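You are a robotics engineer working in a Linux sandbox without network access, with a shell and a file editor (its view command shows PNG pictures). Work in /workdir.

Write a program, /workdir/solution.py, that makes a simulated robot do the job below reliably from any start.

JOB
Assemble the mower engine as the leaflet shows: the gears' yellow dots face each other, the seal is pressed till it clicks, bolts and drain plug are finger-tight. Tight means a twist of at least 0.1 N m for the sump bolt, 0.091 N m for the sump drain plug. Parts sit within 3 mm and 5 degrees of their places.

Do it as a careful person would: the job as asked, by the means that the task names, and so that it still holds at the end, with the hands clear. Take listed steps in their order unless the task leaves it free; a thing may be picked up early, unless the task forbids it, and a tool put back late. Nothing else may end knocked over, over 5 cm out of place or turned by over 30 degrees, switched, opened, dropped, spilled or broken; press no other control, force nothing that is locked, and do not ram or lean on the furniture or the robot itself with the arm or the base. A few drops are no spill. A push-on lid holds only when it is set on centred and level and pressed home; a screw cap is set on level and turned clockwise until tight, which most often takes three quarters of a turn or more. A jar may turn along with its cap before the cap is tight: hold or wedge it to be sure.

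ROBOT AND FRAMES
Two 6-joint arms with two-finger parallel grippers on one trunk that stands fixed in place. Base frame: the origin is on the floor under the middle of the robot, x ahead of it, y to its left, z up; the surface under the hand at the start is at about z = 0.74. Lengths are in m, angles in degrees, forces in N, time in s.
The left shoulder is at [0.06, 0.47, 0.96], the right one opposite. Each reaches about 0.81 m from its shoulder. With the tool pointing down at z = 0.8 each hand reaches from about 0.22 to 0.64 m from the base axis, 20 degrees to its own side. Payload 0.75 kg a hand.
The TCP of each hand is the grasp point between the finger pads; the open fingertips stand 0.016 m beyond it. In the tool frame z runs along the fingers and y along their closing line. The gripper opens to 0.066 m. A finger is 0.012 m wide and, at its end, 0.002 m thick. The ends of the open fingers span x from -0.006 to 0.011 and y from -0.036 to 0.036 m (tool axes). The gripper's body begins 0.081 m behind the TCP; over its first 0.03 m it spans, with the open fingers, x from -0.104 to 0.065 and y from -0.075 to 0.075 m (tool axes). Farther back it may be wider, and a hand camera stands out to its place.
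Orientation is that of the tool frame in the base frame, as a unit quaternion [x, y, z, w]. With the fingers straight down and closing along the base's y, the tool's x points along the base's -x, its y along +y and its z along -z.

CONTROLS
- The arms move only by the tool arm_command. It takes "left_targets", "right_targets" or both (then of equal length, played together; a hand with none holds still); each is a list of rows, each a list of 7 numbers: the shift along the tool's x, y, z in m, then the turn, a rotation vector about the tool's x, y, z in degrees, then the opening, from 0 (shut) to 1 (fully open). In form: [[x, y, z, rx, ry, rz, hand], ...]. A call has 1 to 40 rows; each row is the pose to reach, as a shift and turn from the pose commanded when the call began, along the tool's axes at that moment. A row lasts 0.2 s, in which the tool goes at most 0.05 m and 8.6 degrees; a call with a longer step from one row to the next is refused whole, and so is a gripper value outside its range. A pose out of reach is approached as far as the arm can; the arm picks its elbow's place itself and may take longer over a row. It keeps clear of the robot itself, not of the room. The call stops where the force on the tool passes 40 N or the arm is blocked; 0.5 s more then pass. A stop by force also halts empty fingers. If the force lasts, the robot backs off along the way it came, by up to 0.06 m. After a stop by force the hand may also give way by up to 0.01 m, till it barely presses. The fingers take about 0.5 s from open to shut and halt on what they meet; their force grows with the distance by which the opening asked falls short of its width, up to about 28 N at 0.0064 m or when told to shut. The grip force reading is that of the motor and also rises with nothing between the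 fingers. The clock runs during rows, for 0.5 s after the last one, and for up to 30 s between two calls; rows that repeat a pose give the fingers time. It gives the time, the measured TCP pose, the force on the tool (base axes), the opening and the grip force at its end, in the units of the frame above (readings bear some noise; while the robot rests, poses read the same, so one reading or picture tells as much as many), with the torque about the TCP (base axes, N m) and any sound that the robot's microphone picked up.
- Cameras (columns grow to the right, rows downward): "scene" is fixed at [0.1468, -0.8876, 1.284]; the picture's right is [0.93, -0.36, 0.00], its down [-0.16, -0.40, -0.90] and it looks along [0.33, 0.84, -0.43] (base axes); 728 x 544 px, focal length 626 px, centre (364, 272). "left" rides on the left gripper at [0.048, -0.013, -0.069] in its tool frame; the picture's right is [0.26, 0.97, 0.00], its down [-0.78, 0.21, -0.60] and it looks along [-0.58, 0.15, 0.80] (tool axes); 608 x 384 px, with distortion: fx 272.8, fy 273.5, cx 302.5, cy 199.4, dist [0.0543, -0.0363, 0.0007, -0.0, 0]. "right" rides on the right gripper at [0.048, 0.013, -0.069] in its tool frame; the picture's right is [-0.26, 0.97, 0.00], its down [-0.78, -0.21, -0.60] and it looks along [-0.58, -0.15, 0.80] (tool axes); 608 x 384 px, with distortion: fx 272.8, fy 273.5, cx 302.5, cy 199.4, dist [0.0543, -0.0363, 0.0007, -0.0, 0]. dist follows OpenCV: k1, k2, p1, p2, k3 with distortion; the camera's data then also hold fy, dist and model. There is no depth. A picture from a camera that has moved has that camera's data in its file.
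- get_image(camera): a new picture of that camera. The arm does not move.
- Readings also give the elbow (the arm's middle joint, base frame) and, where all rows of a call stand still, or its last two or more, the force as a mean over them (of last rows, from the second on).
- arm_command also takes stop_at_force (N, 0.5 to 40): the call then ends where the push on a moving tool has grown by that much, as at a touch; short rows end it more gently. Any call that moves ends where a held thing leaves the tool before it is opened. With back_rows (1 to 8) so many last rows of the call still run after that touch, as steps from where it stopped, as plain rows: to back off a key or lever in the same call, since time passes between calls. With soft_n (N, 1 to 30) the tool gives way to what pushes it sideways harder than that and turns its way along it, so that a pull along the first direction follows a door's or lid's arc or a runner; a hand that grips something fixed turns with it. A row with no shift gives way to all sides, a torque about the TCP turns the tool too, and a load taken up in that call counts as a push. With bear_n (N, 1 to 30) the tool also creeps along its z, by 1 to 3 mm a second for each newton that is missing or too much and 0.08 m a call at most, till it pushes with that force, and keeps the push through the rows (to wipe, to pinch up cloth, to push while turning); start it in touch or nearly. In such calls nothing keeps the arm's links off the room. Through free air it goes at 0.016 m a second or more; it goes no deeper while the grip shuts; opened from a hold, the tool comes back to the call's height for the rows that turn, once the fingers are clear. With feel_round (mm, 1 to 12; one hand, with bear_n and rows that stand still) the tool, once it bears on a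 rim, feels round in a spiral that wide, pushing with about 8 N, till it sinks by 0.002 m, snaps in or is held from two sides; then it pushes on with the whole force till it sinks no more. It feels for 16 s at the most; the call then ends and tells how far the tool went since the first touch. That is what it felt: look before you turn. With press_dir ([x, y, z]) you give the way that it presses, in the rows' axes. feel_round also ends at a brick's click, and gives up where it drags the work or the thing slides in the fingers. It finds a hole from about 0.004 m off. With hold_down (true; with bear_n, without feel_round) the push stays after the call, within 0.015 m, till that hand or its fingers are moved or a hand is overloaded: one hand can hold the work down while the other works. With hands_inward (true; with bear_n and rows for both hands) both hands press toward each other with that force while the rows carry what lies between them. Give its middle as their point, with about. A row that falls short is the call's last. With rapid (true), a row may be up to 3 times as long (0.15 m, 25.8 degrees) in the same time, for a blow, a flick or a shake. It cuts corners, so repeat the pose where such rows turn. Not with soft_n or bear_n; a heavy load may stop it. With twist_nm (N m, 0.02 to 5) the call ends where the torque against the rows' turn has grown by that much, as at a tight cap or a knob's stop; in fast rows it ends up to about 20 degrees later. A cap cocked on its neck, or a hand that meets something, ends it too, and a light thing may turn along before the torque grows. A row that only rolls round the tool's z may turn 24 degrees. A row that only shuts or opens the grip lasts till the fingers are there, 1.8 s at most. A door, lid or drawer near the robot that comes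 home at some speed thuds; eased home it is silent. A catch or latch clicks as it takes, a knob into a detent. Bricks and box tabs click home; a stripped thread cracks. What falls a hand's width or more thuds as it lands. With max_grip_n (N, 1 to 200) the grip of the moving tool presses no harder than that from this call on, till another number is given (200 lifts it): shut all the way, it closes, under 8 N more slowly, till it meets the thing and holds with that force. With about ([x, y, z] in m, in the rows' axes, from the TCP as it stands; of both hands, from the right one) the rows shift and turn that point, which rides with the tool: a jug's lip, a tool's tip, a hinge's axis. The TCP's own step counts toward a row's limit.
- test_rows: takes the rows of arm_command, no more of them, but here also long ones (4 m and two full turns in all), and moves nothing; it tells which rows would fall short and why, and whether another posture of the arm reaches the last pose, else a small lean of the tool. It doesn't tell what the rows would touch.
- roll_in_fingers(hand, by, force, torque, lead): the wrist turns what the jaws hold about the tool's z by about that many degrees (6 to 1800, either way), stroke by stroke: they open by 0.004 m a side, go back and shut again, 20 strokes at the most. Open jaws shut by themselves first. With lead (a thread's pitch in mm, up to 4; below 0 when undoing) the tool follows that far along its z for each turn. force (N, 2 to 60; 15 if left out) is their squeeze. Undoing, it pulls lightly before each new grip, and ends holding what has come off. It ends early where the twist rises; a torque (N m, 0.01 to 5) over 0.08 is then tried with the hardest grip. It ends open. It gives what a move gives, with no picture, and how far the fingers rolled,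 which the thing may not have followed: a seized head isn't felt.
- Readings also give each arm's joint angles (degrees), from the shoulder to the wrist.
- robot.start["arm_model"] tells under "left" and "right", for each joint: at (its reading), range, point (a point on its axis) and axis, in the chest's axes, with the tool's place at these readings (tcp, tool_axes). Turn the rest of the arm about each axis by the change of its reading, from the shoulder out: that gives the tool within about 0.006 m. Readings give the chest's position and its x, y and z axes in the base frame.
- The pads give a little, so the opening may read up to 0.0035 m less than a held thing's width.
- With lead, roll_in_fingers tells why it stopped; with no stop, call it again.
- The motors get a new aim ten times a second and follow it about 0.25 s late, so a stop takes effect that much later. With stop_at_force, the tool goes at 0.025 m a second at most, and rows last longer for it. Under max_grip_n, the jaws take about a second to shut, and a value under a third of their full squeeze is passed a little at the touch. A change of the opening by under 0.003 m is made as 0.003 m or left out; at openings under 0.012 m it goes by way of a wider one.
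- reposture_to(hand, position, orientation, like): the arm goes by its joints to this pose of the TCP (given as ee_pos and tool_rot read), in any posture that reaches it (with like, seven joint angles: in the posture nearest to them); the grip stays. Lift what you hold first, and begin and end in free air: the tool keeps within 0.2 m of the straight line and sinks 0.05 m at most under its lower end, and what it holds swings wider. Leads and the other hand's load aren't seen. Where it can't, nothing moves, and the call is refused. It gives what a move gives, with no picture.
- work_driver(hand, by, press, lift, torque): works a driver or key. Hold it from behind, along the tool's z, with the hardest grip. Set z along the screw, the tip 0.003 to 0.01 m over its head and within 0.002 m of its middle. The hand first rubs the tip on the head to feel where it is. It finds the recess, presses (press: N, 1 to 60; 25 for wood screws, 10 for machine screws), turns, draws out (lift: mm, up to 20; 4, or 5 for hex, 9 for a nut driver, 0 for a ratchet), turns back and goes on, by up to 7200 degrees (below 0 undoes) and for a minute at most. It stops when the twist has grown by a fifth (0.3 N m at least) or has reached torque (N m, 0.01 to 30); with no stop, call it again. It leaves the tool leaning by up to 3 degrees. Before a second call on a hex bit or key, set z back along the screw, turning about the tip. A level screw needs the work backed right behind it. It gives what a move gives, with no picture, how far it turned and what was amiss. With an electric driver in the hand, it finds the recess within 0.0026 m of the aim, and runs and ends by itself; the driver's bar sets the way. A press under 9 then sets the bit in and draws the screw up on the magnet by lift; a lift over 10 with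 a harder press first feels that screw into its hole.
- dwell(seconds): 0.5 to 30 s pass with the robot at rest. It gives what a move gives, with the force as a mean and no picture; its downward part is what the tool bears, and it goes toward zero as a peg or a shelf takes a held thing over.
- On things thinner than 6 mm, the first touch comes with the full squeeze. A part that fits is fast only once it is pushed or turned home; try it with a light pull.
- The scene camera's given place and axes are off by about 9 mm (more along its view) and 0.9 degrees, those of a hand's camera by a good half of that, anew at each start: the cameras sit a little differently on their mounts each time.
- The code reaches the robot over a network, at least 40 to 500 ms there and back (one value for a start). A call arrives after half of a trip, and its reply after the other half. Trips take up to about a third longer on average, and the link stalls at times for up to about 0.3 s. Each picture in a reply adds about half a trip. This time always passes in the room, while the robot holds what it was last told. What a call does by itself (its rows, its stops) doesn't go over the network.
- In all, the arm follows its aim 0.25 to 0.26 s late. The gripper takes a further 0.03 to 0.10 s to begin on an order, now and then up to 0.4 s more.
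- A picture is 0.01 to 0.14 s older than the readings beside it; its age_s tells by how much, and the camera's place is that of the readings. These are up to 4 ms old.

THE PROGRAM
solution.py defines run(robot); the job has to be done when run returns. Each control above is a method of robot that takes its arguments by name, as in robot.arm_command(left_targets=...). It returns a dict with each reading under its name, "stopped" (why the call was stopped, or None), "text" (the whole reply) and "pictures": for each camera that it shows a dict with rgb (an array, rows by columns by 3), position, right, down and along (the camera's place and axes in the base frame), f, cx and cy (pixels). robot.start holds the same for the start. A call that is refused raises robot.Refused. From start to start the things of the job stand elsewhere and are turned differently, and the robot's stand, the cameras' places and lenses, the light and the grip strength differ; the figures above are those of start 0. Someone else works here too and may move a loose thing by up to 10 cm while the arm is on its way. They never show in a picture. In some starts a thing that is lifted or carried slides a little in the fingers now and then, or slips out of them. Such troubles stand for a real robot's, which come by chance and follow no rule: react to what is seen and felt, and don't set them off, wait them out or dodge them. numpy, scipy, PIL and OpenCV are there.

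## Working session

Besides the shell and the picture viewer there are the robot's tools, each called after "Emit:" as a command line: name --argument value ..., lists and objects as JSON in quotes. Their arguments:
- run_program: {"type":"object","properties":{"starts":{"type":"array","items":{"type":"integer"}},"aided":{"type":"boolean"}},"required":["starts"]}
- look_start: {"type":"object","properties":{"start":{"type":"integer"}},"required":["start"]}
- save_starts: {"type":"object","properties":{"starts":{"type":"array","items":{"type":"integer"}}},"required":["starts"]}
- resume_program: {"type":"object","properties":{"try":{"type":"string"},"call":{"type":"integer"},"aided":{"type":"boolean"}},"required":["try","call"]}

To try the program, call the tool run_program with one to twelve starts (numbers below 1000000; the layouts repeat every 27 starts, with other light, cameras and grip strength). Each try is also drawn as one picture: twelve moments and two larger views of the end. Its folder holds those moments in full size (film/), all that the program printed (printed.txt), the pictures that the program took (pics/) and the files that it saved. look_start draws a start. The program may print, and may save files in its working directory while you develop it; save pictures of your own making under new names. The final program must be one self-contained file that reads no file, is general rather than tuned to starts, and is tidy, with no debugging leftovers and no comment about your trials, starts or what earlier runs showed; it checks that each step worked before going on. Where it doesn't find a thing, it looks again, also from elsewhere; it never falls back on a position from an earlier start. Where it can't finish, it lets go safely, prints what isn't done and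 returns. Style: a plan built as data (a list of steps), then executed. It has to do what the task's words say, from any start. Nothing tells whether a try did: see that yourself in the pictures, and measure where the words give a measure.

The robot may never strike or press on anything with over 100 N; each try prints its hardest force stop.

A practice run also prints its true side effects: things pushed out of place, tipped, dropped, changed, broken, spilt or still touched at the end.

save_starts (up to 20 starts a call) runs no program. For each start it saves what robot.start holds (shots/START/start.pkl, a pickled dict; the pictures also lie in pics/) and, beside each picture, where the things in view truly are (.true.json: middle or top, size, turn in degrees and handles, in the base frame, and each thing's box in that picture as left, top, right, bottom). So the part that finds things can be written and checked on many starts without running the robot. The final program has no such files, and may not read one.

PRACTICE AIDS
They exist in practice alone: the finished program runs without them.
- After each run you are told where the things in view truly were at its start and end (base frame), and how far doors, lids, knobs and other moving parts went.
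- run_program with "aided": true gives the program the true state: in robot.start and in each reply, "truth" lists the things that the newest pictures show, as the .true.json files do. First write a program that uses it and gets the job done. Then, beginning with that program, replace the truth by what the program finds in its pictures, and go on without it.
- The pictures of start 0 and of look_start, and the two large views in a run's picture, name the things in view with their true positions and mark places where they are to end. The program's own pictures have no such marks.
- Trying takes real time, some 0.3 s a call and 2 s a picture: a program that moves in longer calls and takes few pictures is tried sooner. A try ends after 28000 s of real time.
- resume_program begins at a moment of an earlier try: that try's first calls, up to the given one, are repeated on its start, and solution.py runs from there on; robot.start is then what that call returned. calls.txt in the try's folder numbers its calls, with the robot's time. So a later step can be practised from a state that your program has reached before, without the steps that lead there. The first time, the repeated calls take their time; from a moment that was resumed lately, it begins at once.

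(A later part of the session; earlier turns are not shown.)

```bash
cd /workdir; ls dev dev/src; wc -l dev/src/*.py
```

```text
dev:
__pycache__
ba0.py
cal_runs.py
cam.py
circ.py
cu.py
fit0.py
fit1.py
fit2.py
fit3.py
kin.py
lib.py
mont.py
pick_survey.py
plot.py
show.py
src
t_cal.py
t_cal2.py
t_chk.py
t_col.py
t_dim.py
t_dim2.py
t_find.py
t_fix.py
t_grip.py
t_servo.py
x0.py
x_servo.py
x_servo2.py
x_servo3.py
x_survey.py

dev/src:
a_base.py
b_camera.py
c_arm.py
d_survey.py
e_shapes.py
f_fit.py
g_find.py
h_room.py
i_plan.py
j_shop.py
  198 dev/src/a_base.py
  191 dev/src/b_camera.py
  191 dev/src/c_arm.py
   30 dev/src/d_survey.py
  257 dev/src/e_shapes.py
  176 dev/src/f_fit.py
  238 dev/src/g_find.py
  126 dev/src/h_room.py
   91 dev/src/i_plan.py
  204 dev/src/j_shop.py
 1702 total
```

```bash
cd /workdir/dev/src; cat a_base.py b_camera.py c_arm.py d_survey.py
```

```text
"""Assembles the bottom end of a mower engine as its leaflet shows.

The robot first calibrates both arms on the grain of the bench and maps the parts by fitting
edge models to its hand cameras' pictures. Then it works through PLAN. Each part is looked at
again before it is taken, measured in the fingers, set in and checked on its seat.

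Lengths are in metres and angles in radians, but for the shapes, which are drawn in millimetres.
Poses are 4 x 4 matrices in the robot's base frame.
"""
import copy
import functools
import itertools
from collections import namedtuple

import cv2
import numpy as np
from scipy.spatial.transform import Rotation

MM = 1e-3
DEG = np.pi / 180
BENCH = 0.74
UP = np.array([0.0, 0.0, 1.0])


class Trouble(Exception):
    """A step did not go as it should."""


# ---------------------------------------------------------------------------- geometry

def rot_x(a):
    c, s = np.cos(a), np.sin(a)
    return np.array([[1, 0, 0], [0, c, -s], [0, s, c]])


def rot_y(a):
    c, s = np.cos(a), np.sin(a)
    return np.array([[c, 0, s], [0, 1, 0], [-s, 0, c]])


def rot_z(a):
    c, s = np.cos(a), np.sin(a)
    return np.array([[c, -s, 0], [s, c, 0], [0, 0, 1]])


def rot(vector):
    return cv2.Rodrigues(np.asarray(vector, float))[0]


def rotvec(matrix):
    return Rotation.from_matrix(matrix).as_rotvec()


def pose(position=(0, 0, 0), rotation=None):
    T = np.eye(4)
    T[:3, 3] = position
    if rotation is not None:
        T[:3, :3] = rotation
    return T


def inverse(T):
    return pose(-T[:3, :3].T @ T[:3, 3], T[:3, :3].T)


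def carry(T, points):
    return np.asarray(points) @ T[:3, :3].T + T[:3, 3]


def shifted(T, by):
    return pose(T[:3, 3] + by, T[:3, :3])


def nudged(T, step):
    """T moved by step[:3] and turned about its own origin by step[3:], in base axes."""
    return pose(T[:3, 3] + step[:3], rot(step[3:]) @ T[:3, :3])


def turned(T, rotation, point):
    """T turned about a point."""
    return pose(point + rotation @ (T[:3, 3] - point), rotation @ T[:3, :3])


def gap(A, B):
    """The nudge that takes A to B."""
    return np.r_[B[:3, 3] - A[:3, 3], rotvec(B[:3, :3] @ A[:3, :3].T)]


def norm(v):
    return np.linalg.norm(v, axis=-1)


def unit(v):
    return v / np.maximum(norm(v), 1e-12)[..., None]


def wrap(a, period=2 * np.pi):
    return (a + period / 2) % period - period / 2


def bearing(v):
    return np.arctan2(v[1], v[0])


def level(a):
    return np.array([np.cos(a), np.sin(a), 0.0])


def lean(T):
    return np.arccos(np.clip(T[2, 2], -1, 1))


def righting(axis, to=UP):
    """The smallest rotation that takes axis to another direction."""
    normal = np.cross(axis, to)
    return rot(unit(normal) * np.arctan2(norm(normal), axis @ to))


def tool_axes(heading, pitch=0.0):
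    """Fingers down, the camera facing along heading, the tips swung that way by pitch."""
    return rot_z(heading) @ rot_y(-pitch) @ np.diag([-1.0, 1.0, -1.0])


# ---------------------------------------------------------------------------- kinematics

class Chain:
    """The six joints of one arm: waist, shoulder, elbow, forearm roll, wrist, tool roll."""

    UPPER, BEND, FORE, HAND = np.hypot(0.3, 0.06), np.arctan2(0.06, 0.3), 0.3, 0.1997
    FLANGE = np.array([[0.0, 0, 1], [0, 1, 0], [-1, 0, 0]])
    LOW = np.array([-170, -95, 22, -150, 9, -168]) * DEG
    HIGH = np.array([170, 70, 165, 150, 120, 168]) * DEG

    def __init__(self, side, shoulder):
        self.side, self.shoulder = side, shoulder

    def links(self, q, longer=(0.0, 0.0)):
        """The tool's pose, and each joint's axis and a point on it."""
        s = self.side
        waist = rot_z(s * q[0])
        elbow = self.shoulder + (waist @ rot_y(q[1] + self.BEND))[:, 2] * (self.UPPER + longer[0])
        fore = waist @ rot_y(q[1] + q[2] - np.pi / 2)
        wrist = elbow + fore[:, 0] * (self.FORE + longer[1])
        rolled = fore @ rot_x(s * q[3])
        hand = rolled @ rot_y(q[4]) @ rot_x(s * q[5])
        axes = np.array([s * UP, waist[:, 1], waist[:, 1], s * fore[:, 0], rolled[:, 1], s * hand[:, 0]])
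        points = np.array([self.shoulder, self.shoulder, elbow, wrist, wrist, wrist])
        return pose(wrist + hand[:, 0] * self.HAND, hand @ self.FLANGE), axes, points

    def forward(self, q):
        return self.links(q)[0]

    def jacobian(self, q, point=None):
        T, axes, points = self.links(q)
        return np.vstack([np.cross(axes, (T[:3, 3] if point is None else point) - points).T, axes.T])

    def weight(self, q):
        """The torque of the arm's own weight on each joint."""
        T, axes, points = self.links(q)
        torque = np.zeros(6)
        for mass, centre, joints in ((0.8, (points[1] + points[2]) / 2, 2), (0.6, (points[2] + points[3]) / 2, 3),
                                     (0.7, carry(T, [-0.01, 0, -0.12]), 6)):
            arm = centre - points
            torque[:joints] += (9.81 * mass * (axes[:, 1] * arm[:, 0] - axes[:, 0] * arm[:, 1]))[:joints]
        return torque

    def backward(self, T):
        """The joint angles for a pose or a stack of poses, elbow up; not numbers out of reach."""
        w = T[..., :3, 3] - T[..., :3, 2] * self.HAND - self.shoulder
        d = np.where((norm(w) > 0.1) & (norm(w) < self.UPPER + self.FORE), norm(w), np.nan)
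        heading = np.arctan2(w[..., 1], w[..., 0])
        at_shoulder = np.arccos((self.UPPER ** 2 + d * d - self.FORE ** 2) / (2 * self.UPPER * d))
        at_elbow = np.arccos((self.UPPER ** 2 + self.FORE ** 2 - d * d) / (2 * self.UPPER * self.FORE))
        shoulder = np.arctan2(norm(w[..., :2]), w[..., 2]) - at_shoulder - self.BEND
        elbow = np.pi - at_elbow + self.BEND
        c, s, dip = np.cos(heading), np.sin(heading), shoulder + elbow - np.pi / 2
        fore = np.stack([c * np.cos(dip), s * np.cos(dip), -np.sin(dip), -s, c, 0 * c,
                         c * np.sin(dip), s * np.sin(dip), np.cos(dip)], -1).reshape(*d.shape, 3, 3)
        M = fore @ T[..., :3, :3] @ self.FLANGE.T
        return np.stack([self.side * heading, shoulder, elbow, self.side * np.arctan2(M[..., 1, 0], -M[..., 2, 0]),
                         np.arccos(np.clip(M[..., 0, 0], -1, 1)), self.side * np.arctan2(M[..., 0, 1], M[..., 0, 2])], -1)

    def leeway(self, q):
        """How far the joint nearest to the end of its range is from it."""
        return np.nan_to_num(np.minimum(q - self.LOW, self.HIGH - q).min(-1), nan=-1.0)

    def from_reply(self, reply, hand):
        """Joint angles that fit all of a reply's rounded readings best."""
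        q = np.array(reply[hand + '_joint angles'])[[0, 1, 3, 4, 5, 6]] * DEG
        read = pose(reply[hand + '_ee_pos'], Rotation.from_quat(reply[hand + '_tool_rot']).as_matrix())
        T, _, points = self.links(q)
        at_elbow = self.jacobian(q, points[2])[:3] * [1, 1, 0, 0, 0, 0]
        scale = np.repeat([1e4, 8e2], 3)
        A = np.vstack([self.jacobian(q) * scale[:, None], at_elbow * 1e4, np.eye(6) * 1.6e3])
        b = np.r_[gap(T, read) * scale, (reply[hand + '_elbow'] - points[2]) * 1e4, np.zeros(6)]
        return q + np.linalg.lstsq(A, b, rcond=None)[0]


# ---------------------------------------------------------------------------- cameras

class View:
    """A picture with its camera's lens and pose."""

    def __init__(self, picture):
        self.rgb = np.ascontiguousarray(picture['rgb'], np.uint8)
        u, _, vt = np.linalg.svd(np.c_[picture['right'], picture['down'], picture['along']])
        self.T = pose(picture['position'], u @ vt)
        self.focal = np.array([picture['f'], picture.get('fy', picture['f'])], float) * 1.0027
        self.centre = np.array([picture['cx'] - 0.5, picture['cy']], float)
        self.dist = np.array(picture.get('dist', np.zeros(5)), float)
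        self.arm = self.q = self.tool = self.width = self.hidden = None

    @property
    def eye(self):
        return self.T[:3, 3]

    def project(self, points):
        c = (points - self.eye) @ self.T[:3, :3]
        z = np.maximum(c[..., 2], 1e-4)
        x, y = np.clip(c[..., 0] / z, -6, 6), np.clip(c[..., 1] / z, -6, 6)
        k1, k2, p1, p2, _ = self.dist
        r2 = np.minimum(x * x + y * y, 2.2)
        k = 1 + r2 * (k1 + k2 * r2)
        return np.stack([x * k + 2 * p1 * x * y + p2 * (r2 + 2 * x * x),
                         y * k + 2 * p2 * x * y + p1 * (r2 + 2 * y * y)], -1) * self.focal + self.centre

    def hide(self, bodies, margin=3):
        """Marks the pixels that these convex bodies, given by their corners, cover."""
        self.hidden = np.zeros(self.rgb.shape[:2], np.uint8)
        for corners in bodies:
            between = corners[:, None, None] + (corners[None] - corners[:, None])[:, :, None] * np.linspace(0, 1, 7)[:, None]
            ahead = between[(between - self.eye) @ self.T[:3, 2] > 0.01]
            cv2.fillConvexPoly(self.hidden, cv2.convexHull(np.round(self.project(ahead)).astype(np.int32)), 1)
        self.hidden = cv2.dilate(self.hidden, np.ones((2 * margin + 1,) * 2, np.uint8))

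    def sees(self, uv, margin=2):
        """Which pixels lie in the picture and clear of the fingers."""
        rows, cols = self.rgb.shape[:2]
        u, v = uv[..., 0], uv[..., 1]
        inside = (u > margin) & (v > margin) & (u < cols - 1 - margin) & (v < rows - 1 - margin)
        if self.hidden is not None:
            inside &= self.hidden[np.clip(v + 0.5, 0, rows - 1).astype(int), np.clip(u + 0.5, 0, cols - 1).astype(int)] == 0
        return inside

    def tint(self, rgb):
        """Brightness and chroma against those of the bench."""
        return log_colour(rgb) - self.arm.wood

    def plan_view(self, corner, shape, cell, height=BENCH):
        """The picture laid on a level plane, rows along x and columns along y, and where it is valid."""
        grid = np.empty((*shape, 3), np.float32)
        grid[..., 0] = (corner[0] + np.arange(shape[0]) * cell)[:, None]
        grid[..., 1] = (corner[1] + np.arange(shape[1]) * cell)[None]
        grid[..., 2] = height
        uv = self.project(grid).astype(np.float32)
        return cv2.remap(self.rgb, uv[..., 0], uv[..., 1], cv2.INTER_LINEAR), self.sees(uv)


def sample(image, uv):
    """The image's values at subpixel places."""
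    flat = np.asarray(uv, np.float32).reshape(-1, 2)
    count = len(flat)
    flat = np.vstack([flat, np.zeros((-count % 512 if count else 512, 2), np.float32)]).reshape(-1, 512, 2)
    values = cv2.remap(image, flat, None, cv2.INTER_LINEAR, borderMode=cv2.BORDER_REPLICATE)
    return values.reshape(-1, *image.shape[2:])[:count].reshape(*uv.shape[:-1], *image.shape[2:])


def log_colour(rgb):
    """Logs of the ratios of red to green and of green to blue, and of the brightness."""
    return np.log(np.asarray(rgb, np.float32) + 4) @ np.array([[1, 0, 0.3], [-1, 1, 0.5], [0, -1, 0.2]], np.float32)


# ---------------------------------------------------------------------------- calibration

def wood_colour(views):
    """The colour of the bench as one camera renders it."""
    seen = [log_colour(top[valid]) for top, valid in (v.plan_view((0.32, -0.25), (70, 150), 4 * MM) for v in views)]
    seen = np.vstack(seen)
    return np.median(seen[seen[:, 0] > np.median(seen[:, 0])], axis=0)


def grain_marks(view):
    """Marks in the bench's grain: rough places, rays in the camera's frame and descriptors."""
    cell, size = 0.8 * MM, 720
    corner = view.eye[:2] + view.T[:2, 2] * 0.1 - cell * size / 2
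    top, valid = view.plan_view(corner, (size, size), cell)
    woody = valid & (view.tint(cv2.blur(top, (5, 5)))[..., 0] > -0.17)
    weight = woody.astype(np.float32)
    grey = np.log(cv2.cvtColor(top, cv2.COLOR_RGB2GRAY).astype(np.float32) + 8)
    grey = (grey - cv2.blur(grey * weight, (41, 41)) / (cv2.blur(weight, (41, 41)) + 1e-3)) * weight
    grey = np.clip(128 + 350 * grey, 0, 255).astype(np.uint8)
    sift = cv2.SIFT_create(1200, contrastThreshold=0.015, edgeThreshold=8)
    inner = (cv2.blur(weight, (13, 13)) > 0.93).astype(np.uint8)
    marks = list({k.pt: k for k in sift.detect(grey, inner)}.values())
    if len(marks) < 20:
        return None
    for k in marks:
        k.angle = 0
    marks, descriptors = sift.compute(grey, marks)
    places = corner + (np.array([k.pt[::-1] for k in marks]) - 0.25) * cell
    rays = (np.c_[places, np.full(len(places), BENCH)] - view.eye) @ view.T[:3, :3]
    return places.astype(np.float32), rays / rays[:, 2:], descriptors


def match_marks(a, b):
    """The rays to the marks that two pictures share, or None."""
    cost = (a[2] ** 2).sum(1)[:, None] + (b[2] ** 2).sum(1)[None] - 2 * a[2] @ b[2].T
    for axis in (0, 1):
        cost[np.abs(a[0][:, None, axis] - b[0][None, :, axis]) > 0.09] = 1e9
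    rows, best = np.arange(len(cost)), cost.argmin(1)
    first = cost[rows, best]
    cost[rows, best] = 1e9
    good = np.flatnonzero((first < 0.62 * cost.min(1)) & (first < 1e8))
    if len(good) < 14:
        return None
    _, agree = cv2.findHomography(a[0][good] / MM, b[0][best[good]] / MM, cv2.RANSAC, 1.2)
    if agree is None or agree.sum() < 14:
        return None
    good = good[agree[:, 0] > 0]
    good = good[::1 + len(good) // 90]
    return a[1][good], b[1][best[good]]


def on_bench(T, rays):
    """Where rays meet the bench, how that changes with the camera's pose, and a pixel's size there."""
    d = rays @ T[:3, :3].T
    arm = d * ((BENCH - T[2, 3]) / d[:, 2:])
    slide = np.concatenate([np.broadcast_to(np.eye(2), (len(d), 2, 2)), -(d[:, :2] / d[:, 2:])[..., None]], 2)
    pixel = norm(arm) ** 1.5 / np.sqrt(T[2, 3] - BENCH) / 273
    return T[:2, 3] + arm[:, :2], np.concatenate([slide, np.cross(arm[:, None], slide)], 2), pixel


def shared_marks(views):
    """For each two pictures that overlap, the rays to the marks that they share."""
    marks = [grain_marks(v) for v in views]
    pairs = {}
    for (i, a), (j, b) in itertools.combinations(enumerate(marks), 2):
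        if a and b and norm(np.median(a[0], 0) - np.median(b[0], 0)) < 0.27:
            pairs[i, j] = match_marks(a, b)
    return {pair: rays for pair, rays in pairs.items() if rays}


def calibrate(arms, views):
    """Fits the arms' errors so that the marks in the bench's grain fall together in all pictures.

    Returns the median of what the arms' models leave unexplained in the cameras' places.
    """
    for arm in arms:
        arm.wood = wood_colour([v for v in views if v.arm is arm])
    pairs = shared_marks(views)
    count, each = len(views), len(Arm.SPREAD)
    spread = np.tile(Arm.SPREAD, len(arms))
    size = 6 * count + len(spread)
    for loose in (30, 30, 20, 10, 5, 3, 2, 1, 1, 1, 1):
        H, g, left = np.zeros((size, size)), np.zeros(size), []
        for (i, j), (rays_i, rays_j) in pairs.items():
            (Xi, Ji, si), (Xj, Jj, sj) = on_bench(views[i].T, rays_i), on_bench(views[j].T, rays_j)
            miss, noise = Xi - Xj, 0.4 * np.hypot(si, sj)
            for J, s, k, sign in ((Ji, si, i, 1), (Jj, sj, j, -1)):
                J[:, :, 2] -= sign * miss * (s * s / (si * si + sj * sj) / (views[k].eye[2] - BENCH))[:, None]
            w = 1 / np.hypot(noise, norm(miss) / (1.2 * loose))
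            J = (np.concatenate([Ji, -Jj], 2) * w[:, None, None]).reshape(-1, 12)
            at = np.r_[6 * i + np.arange(6), 6 * j + np.arange(6)]
            H[np.ix_(at, at)] += J.T @ J
            g[at] += J.T @ (miss * w[:, None]).ravel()
        for i, v in enumerate(views):
            model = v.arm.camera_pose(v.q)
            slope = np.array([gap(model, v.arm.camera_pose(v.q, v.arm.errors + 1e-4 * e)) for e in np.eye(each)]).T * 1e4
            miss, noise = gap(model, v.T), loose * np.repeat([0.2 * MM, 0.04 * DEG], 3)
            w = 1 / noise / np.sqrt(1 + ((miss / noise) ** 2).sum() / 20)
            J = np.c_[np.eye(6), -slope] * w[:, None]
            at = np.r_[6 * i + np.arange(6), 6 * count + each * arms.index(v.arm) + np.arange(each)]
            H[np.ix_(at, at)] += J.T @ J
            g[at] += J.T @ (miss * w)
            left.append(norm(miss[:3]))
        H[6 * count:, 6 * count:] += np.diag(spread ** -2)
        g[6 * count:] += np.concatenate([arm.errors for arm in arms]) / spread ** 2
        step = -np.linalg.solve(H, g)
        for i, v in enumerate(views):
            v.T = nudged(v.T, step[6 * i:6 * i + 6])
        for arm, change in zip(arms, step[6 * count:].reshape(len(arms), -1)):
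            arm.errors = arm.errors + change
        for i, v in enumerate(views):
            if norm(v.eye - v.arm.camera_pose(v.q)[:3, 3]) > 2 * MM * loose:
                v.arm.place(v)
                pairs = {pair: rays for pair, rays in pairs.items() if i not in pair}
    for v in views:
        v.arm.place(v)
    return np.median(left)


# ---------------------------------------------------------------------------- arms

OPEN = 66 * MM
FINGER = np.array([(9.0, 0, 15.2), (-0.3, 0, 14.9), (-1.7, 0, 13.2), (8.8, 2.1, 14.2), (-1.2, 2.1, 13.6),
                   (-22.8, 5.9, -45.5), (20, 5, -40), (20.6, 27.7, -44.4), (-14, 24, -45),
                   (-26, 8, -60), (14, 8, -60), (15, 30, -60), (-18, 30, -60)]) * MM


def finger_corners(width):
    """The corners of the two fingers in the tool's frame."""
    return [(FINGER + [0, width / 2, 0]) * [1, side, 1] for side in (1, -1)]


def eased(count):
    return [t * t * (3 - 2 * t) for t in np.arange(1, count + 1) / count]


class Arm:
    """One arm with its camera. Its poses are true ones, by way of the calibrated errors."""

    # joint zeros, camera's place and turn, give under weight, base's place and lean, link lengths
    SPREAD = np.r_[np.array([0.7, 0.7, 0.7, 4, 3, 2]) * DEG, [5 * MM] * 3, np.array([0.5, 0.5, 0.1]) * DEG,
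                   np.array([0.1, 0.15, 0.1]) * DEG, [2 * MM] * 3, [0.3 * DEG] * 2, [1 * MM] * 2]
    # how far a joint trails its aim, how much it gives to a N m, and how its resting place scatters
    PLAY = np.array([0.15, 0.75, 0.38, 0.15, 0.17, 0.15]) * DEG
    GIVE = np.array([0, 0.195, 0.08, 0.5, 0.5, 0]) * DEG
    SCATTER = np.array([0.06, 0.1, 0.11, 0.08, 0.13, 0.1]) * DEG

    def __init__(self, robot, hand):
        self.robot, self.hand = robot, hand
        self.side = -1 if hand == 'left' else 1
        self.chain = Chain(self.side, np.array([0.06, -0.47 * self.side, 0.96]))
        self.errors, self.tips, self.wood = np.zeros(len(self.SPREAD)), np.eye(4), None
        self.read(robot.start)
        self.mount = inverse(self.chain.forward(self.q)) @ View(robot.start['pictures'][hand]).T
        self.aim, self.sure, self.opening = self.q.copy(), False, OPEN
        self.leads = np.array([-self.PLAY, self.PLAY])

    def read(self, reply):
        self.q = self.chain.from_reply(reply, self.hand)
        self.width = reply[self.hand + '_gripper_width']
        self.force = np.array(reply[self.hand + '_contact_force'])
        return reply

    def hand_pose(self, q, e):
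        bent = q + e[:6] + np.r_[0, e[12:14], 0, e[14], 0] * self.chain.weight(q)
        T = turned(self.chain.links(bent, e[20:22])[0], rot([e[18], e[19], 0]), self.chain.shoulder)
        return shifted(T, e[15:18])

    def camera_pose(self, q, errors=None):
        e = self.errors if errors is None else errors
        return self.hand_pose(q, e) @ nudged(self.mount, e[6:12])

    def tool_pose(self, q):
        return self.hand_pose(q, self.errors) @ self.tips

    @property
    def tool(self):
        return self.tool_pose(self.q)

    def joints_for(self, T):
        """The readings at which the tool truly has this pose; None out of reach."""
        q = self.rough_joints(T)
        if self.chain.leeway(q) < -5 * DEG:
            return None
        for _ in range(3):
            q = q + np.linalg.solve(self.chain.jacobian(q + self.errors[:6]), gap(self.tool_pose(q), T))
        return q if self.chain.leeway(q) > 0 and norm(gap(self.tool_pose(q), T)) < 1e-4 else None

    def rough_joints(self, T):
        moved = T.copy()
        moved[..., :3, 3] -= self.errors[15:18] + T[..., :3, 2] * self.tips[2, 3]
        return self.chain.backward(moved) - self.errors[:6]

    def sag(self, q):
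        return -self.GIVE * self.chain.weight(q)

    def send(self, aims, openings=None, **options):
        """Plays joint aims as rows; says whether all of them ran."""
        openings = [self.opening] * len(aims) if openings is None else openings
        for first in range(0, len(aims), 40):
            back = inverse(self.chain.forward(self.aim))
            steps = [back @ self.chain.forward(q) for q in aims[first:first + 40]]
            rows = [[*map(float, T[:3, 3]), *map(float, rotvec(T[:3, :3]) / DEG), float(np.clip(w / OPEN, 0, 1))]
                    for T, w in zip(steps, openings[first:])]
            self.reply = self.read(self.robot.arm_command(**{self.hand + '_targets': rows}, **options))
            self.aim, self.opening = aims[first:first + 40][-1], openings[first:first + 40][-1]
            if self.reply['stopped'] or 'out of reach' in self.reply['text']:
                self.aim, self.sure = self.q + self.sag(self.q), False
                return False
        return True

    def resume(self):
        """In free air, makes the commanded pose known again."""
        if not self.sure:
            self.aim = self.q + self.sag(self.q)
            T = self.chain.forward(self.aim)
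            try:
                self.read(self.robot.reposture_to(hand=self.hand, position=T[:3, 3].tolist(),
                                                  orientation=Rotation.from_matrix(T[:3, :3]).as_quat().tolist()))
                self.sure = True
            except self.robot.Refused:
                pass

    def follow(self, path, extra=0.0, free=True, **options):
        """Leads the joints through these readings, each by as much as its friction asks."""
        steps = np.diff([self.q, *path], axis=0)
        travel = np.abs(steps).sum(0)
        lead, aims = self.leads.mean(0), []
        for q, step in zip(path, steps):
            lead = np.where((travel > 0.04 * DEG) & (step != 0), np.where(step > 0, self.leads[1], self.leads[0]), lead)
            aims.append(q + self.sag(q) + lead + extra)
        ran = self.send(aims, **options)
        if ran and free:
            short = np.clip(path[-1] - self.q, -0.5 * DEG, 0.5 * DEG) * (travel > 1.5 * DEG)
            self.leads += short * (0.15 * (self.leads == lead) + 0.1)
        return ran

    def paced(self, way, pace):
        """Rows along a close-set way of readings, with a gentle start and end."""
        poses = [self.chain.forward(q) for q in way]
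        rows = np.cumsum([0] + [max(norm(g[:3]) / 0.042, norm(g[3:]) / (7.5 * DEG), 1e-6) for g in map(gap, poses, poses[1:])])
        count = int(rows[-1] / pace) + 4
        speeds = np.minimum(np.minimum(np.arange(count), np.arange(count)[::-1]) + 0.7, 3)
        return list(np.array([np.interp(np.cumsum(speeds) / speeds.sum() * rows[-1], rows, joint) for joint in np.transpose(way)]).T)

    def swing(self, q):
        """Goes by the joints to these readings."""
        return self.follow(self.paced(np.linspace(self.q, q, 20), 1.0) + [q])

    def ladder(self, q):
        """Readings from these straight up, or up by the shoulder where the arm cannot."""
        rungs = [q]
        while len(rungs) < 15:
            higher = self.joints_for(shifted(self.tool_pose(rungs[-1]), UP * 15 * MM))
            steady = higher is not None and np.abs(higher - rungs[-1]).max() < 12 * DEG
            rungs.append(higher if steady else rungs[-1] - np.eye(6)[1] * 1.5 * DEG)
        return rungs

    def line(self, T, speed):
        """The readings along a straight line to this pose, one for each row."""
        start = self.tool
        way = gap(start, T)
        path = [self.joints_for(nudged(start, way * t))
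                for t in eased(int(max(norm(way[:3]), norm(way[3:]) * 0.2) / speed / 0.2) + 2)]
        if any(q is None for q in path):
            raise Trouble('the %s arm does not reach' % self.hand)
        return path

    def glide(self, T, speed=0.06, **options):
        return self.follow(self.line(T, speed), **options)

    def settle(self, T, point, slack, tries=10):
        """Trims the pose till it is within slack of T, as seen at a point, by the joints that do it best.

        The rows of slack weigh a nudge. Returns what is left, in slacks.
        """
        in_tool, extra = carry(inverse(T), point), np.zeros(6)
        for attempt in range(tries + 1):
            here = self.tool @ pose(in_tool)
            miss = slack @ gap(here, T @ pose(in_tool))
            if norm(miss) < 1 or attempt == tries:
                return norm(miss)
            J = slack @ self.chain.jacobian(self.q + self.errors[:6], here[:3, 3])
            options = []
            for chosen in np.array(list(itertools.product((0, 1), repeat=6)))[1:]:
                A = J * chosen
                step = np.linalg.solve(A.T @ A + np.eye(6) / (10 * DEG) ** 2, A.T @ miss)
                options.append((norm(miss - A @ step) ** 2 + ((A * self.SCATTER) ** 2).sum(), step))
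            goal = self.q + min(options, key=lambda option: option[0])[1]
            if not self.follow([goal], extra):
                raise Trouble('the %s arm is held up' % self.hand)
            extra += 0.35 * np.clip(goal - self.q, -0.4 * DEG, 0.4 * DEG)

    def grip(self, opening):
        self.send([self.aim] * 3, [opening] * 3)

    def look(self):
        view = View(self.robot.get_image(camera=self.hand)['pictures'][self.hand])
        seen = self.chain.backward(view.T @ inverse(self.mount))
        if np.abs(seen - self.q).max() > 0.06 * DEG:
            self.q = seen
        view.arm, view.q, view.width = self, self.q.copy(), self.width
        return self.place(view)

    def place(self, view):
        view.tool, view.T = self.tool_pose(view.q), self.camera_pose(view.q)
        view.hide([carry(view.tool, corners) for corners in finger_corners(view.width)])
        return view


# ---------------------------------------------------------------------------- survey

# Where the right hand looks from (x, y, z, heading, pitch); the left one mirrors it.
SURVEY = [(0.31, -0.48, 0.97, -160, -35), (0.58, -0.60, 0.99, -170, -35), (0.56, -0.34, 1.00, -60, -15),
          (0.37, 0.00, 0.94, -80, -20), (0.32, -0.29, 0.93, -60, -35), (0.31, -0.17, 0.95, 10, -25),
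          (0.57, -0.18, 0.99, 60, 20), (0.60, -0.55, 0.99, 90, -15), (0.60, -0.46, 0.99, 130, -15),
          (0.51, -0.61, 0.98, 110, -15), (0.32, -0.59, 0.93, 30, -35), (0.31, -0.49, 0.94, 90, -35),
          (0.58, -0.30, 0.97, 180, -35), (0.57, -0.11, 0.95, 180, -35), (0.59, -0.16, 0.99, 170, -35),
          (0.50, -0.01, 0.95, 180, -35), (0.43, -0.03, 0.97, 170, -35)]
PARK = (0.33, -0.52, 1.03, 0, 0)


def station(arm, x, y, z, heading, pitch):
    return arm.chain.backward(pose([x, y * arm.side, z], tool_axes(heading * arm.side * DEG, pitch * DEG)))


def survey(arms):
    """Pictures of the whole bench from both hands."""
    for arm in arms:
        arm.resume()
        arm.swing(station(arm, *PARK))
    views = []
    for arm in arms:
        for place in SURVEY:
            arm.swing(station(arm, *place))
            views.append(arm.look())
        arm.swing(station(arm, *PARK))
    return views
```

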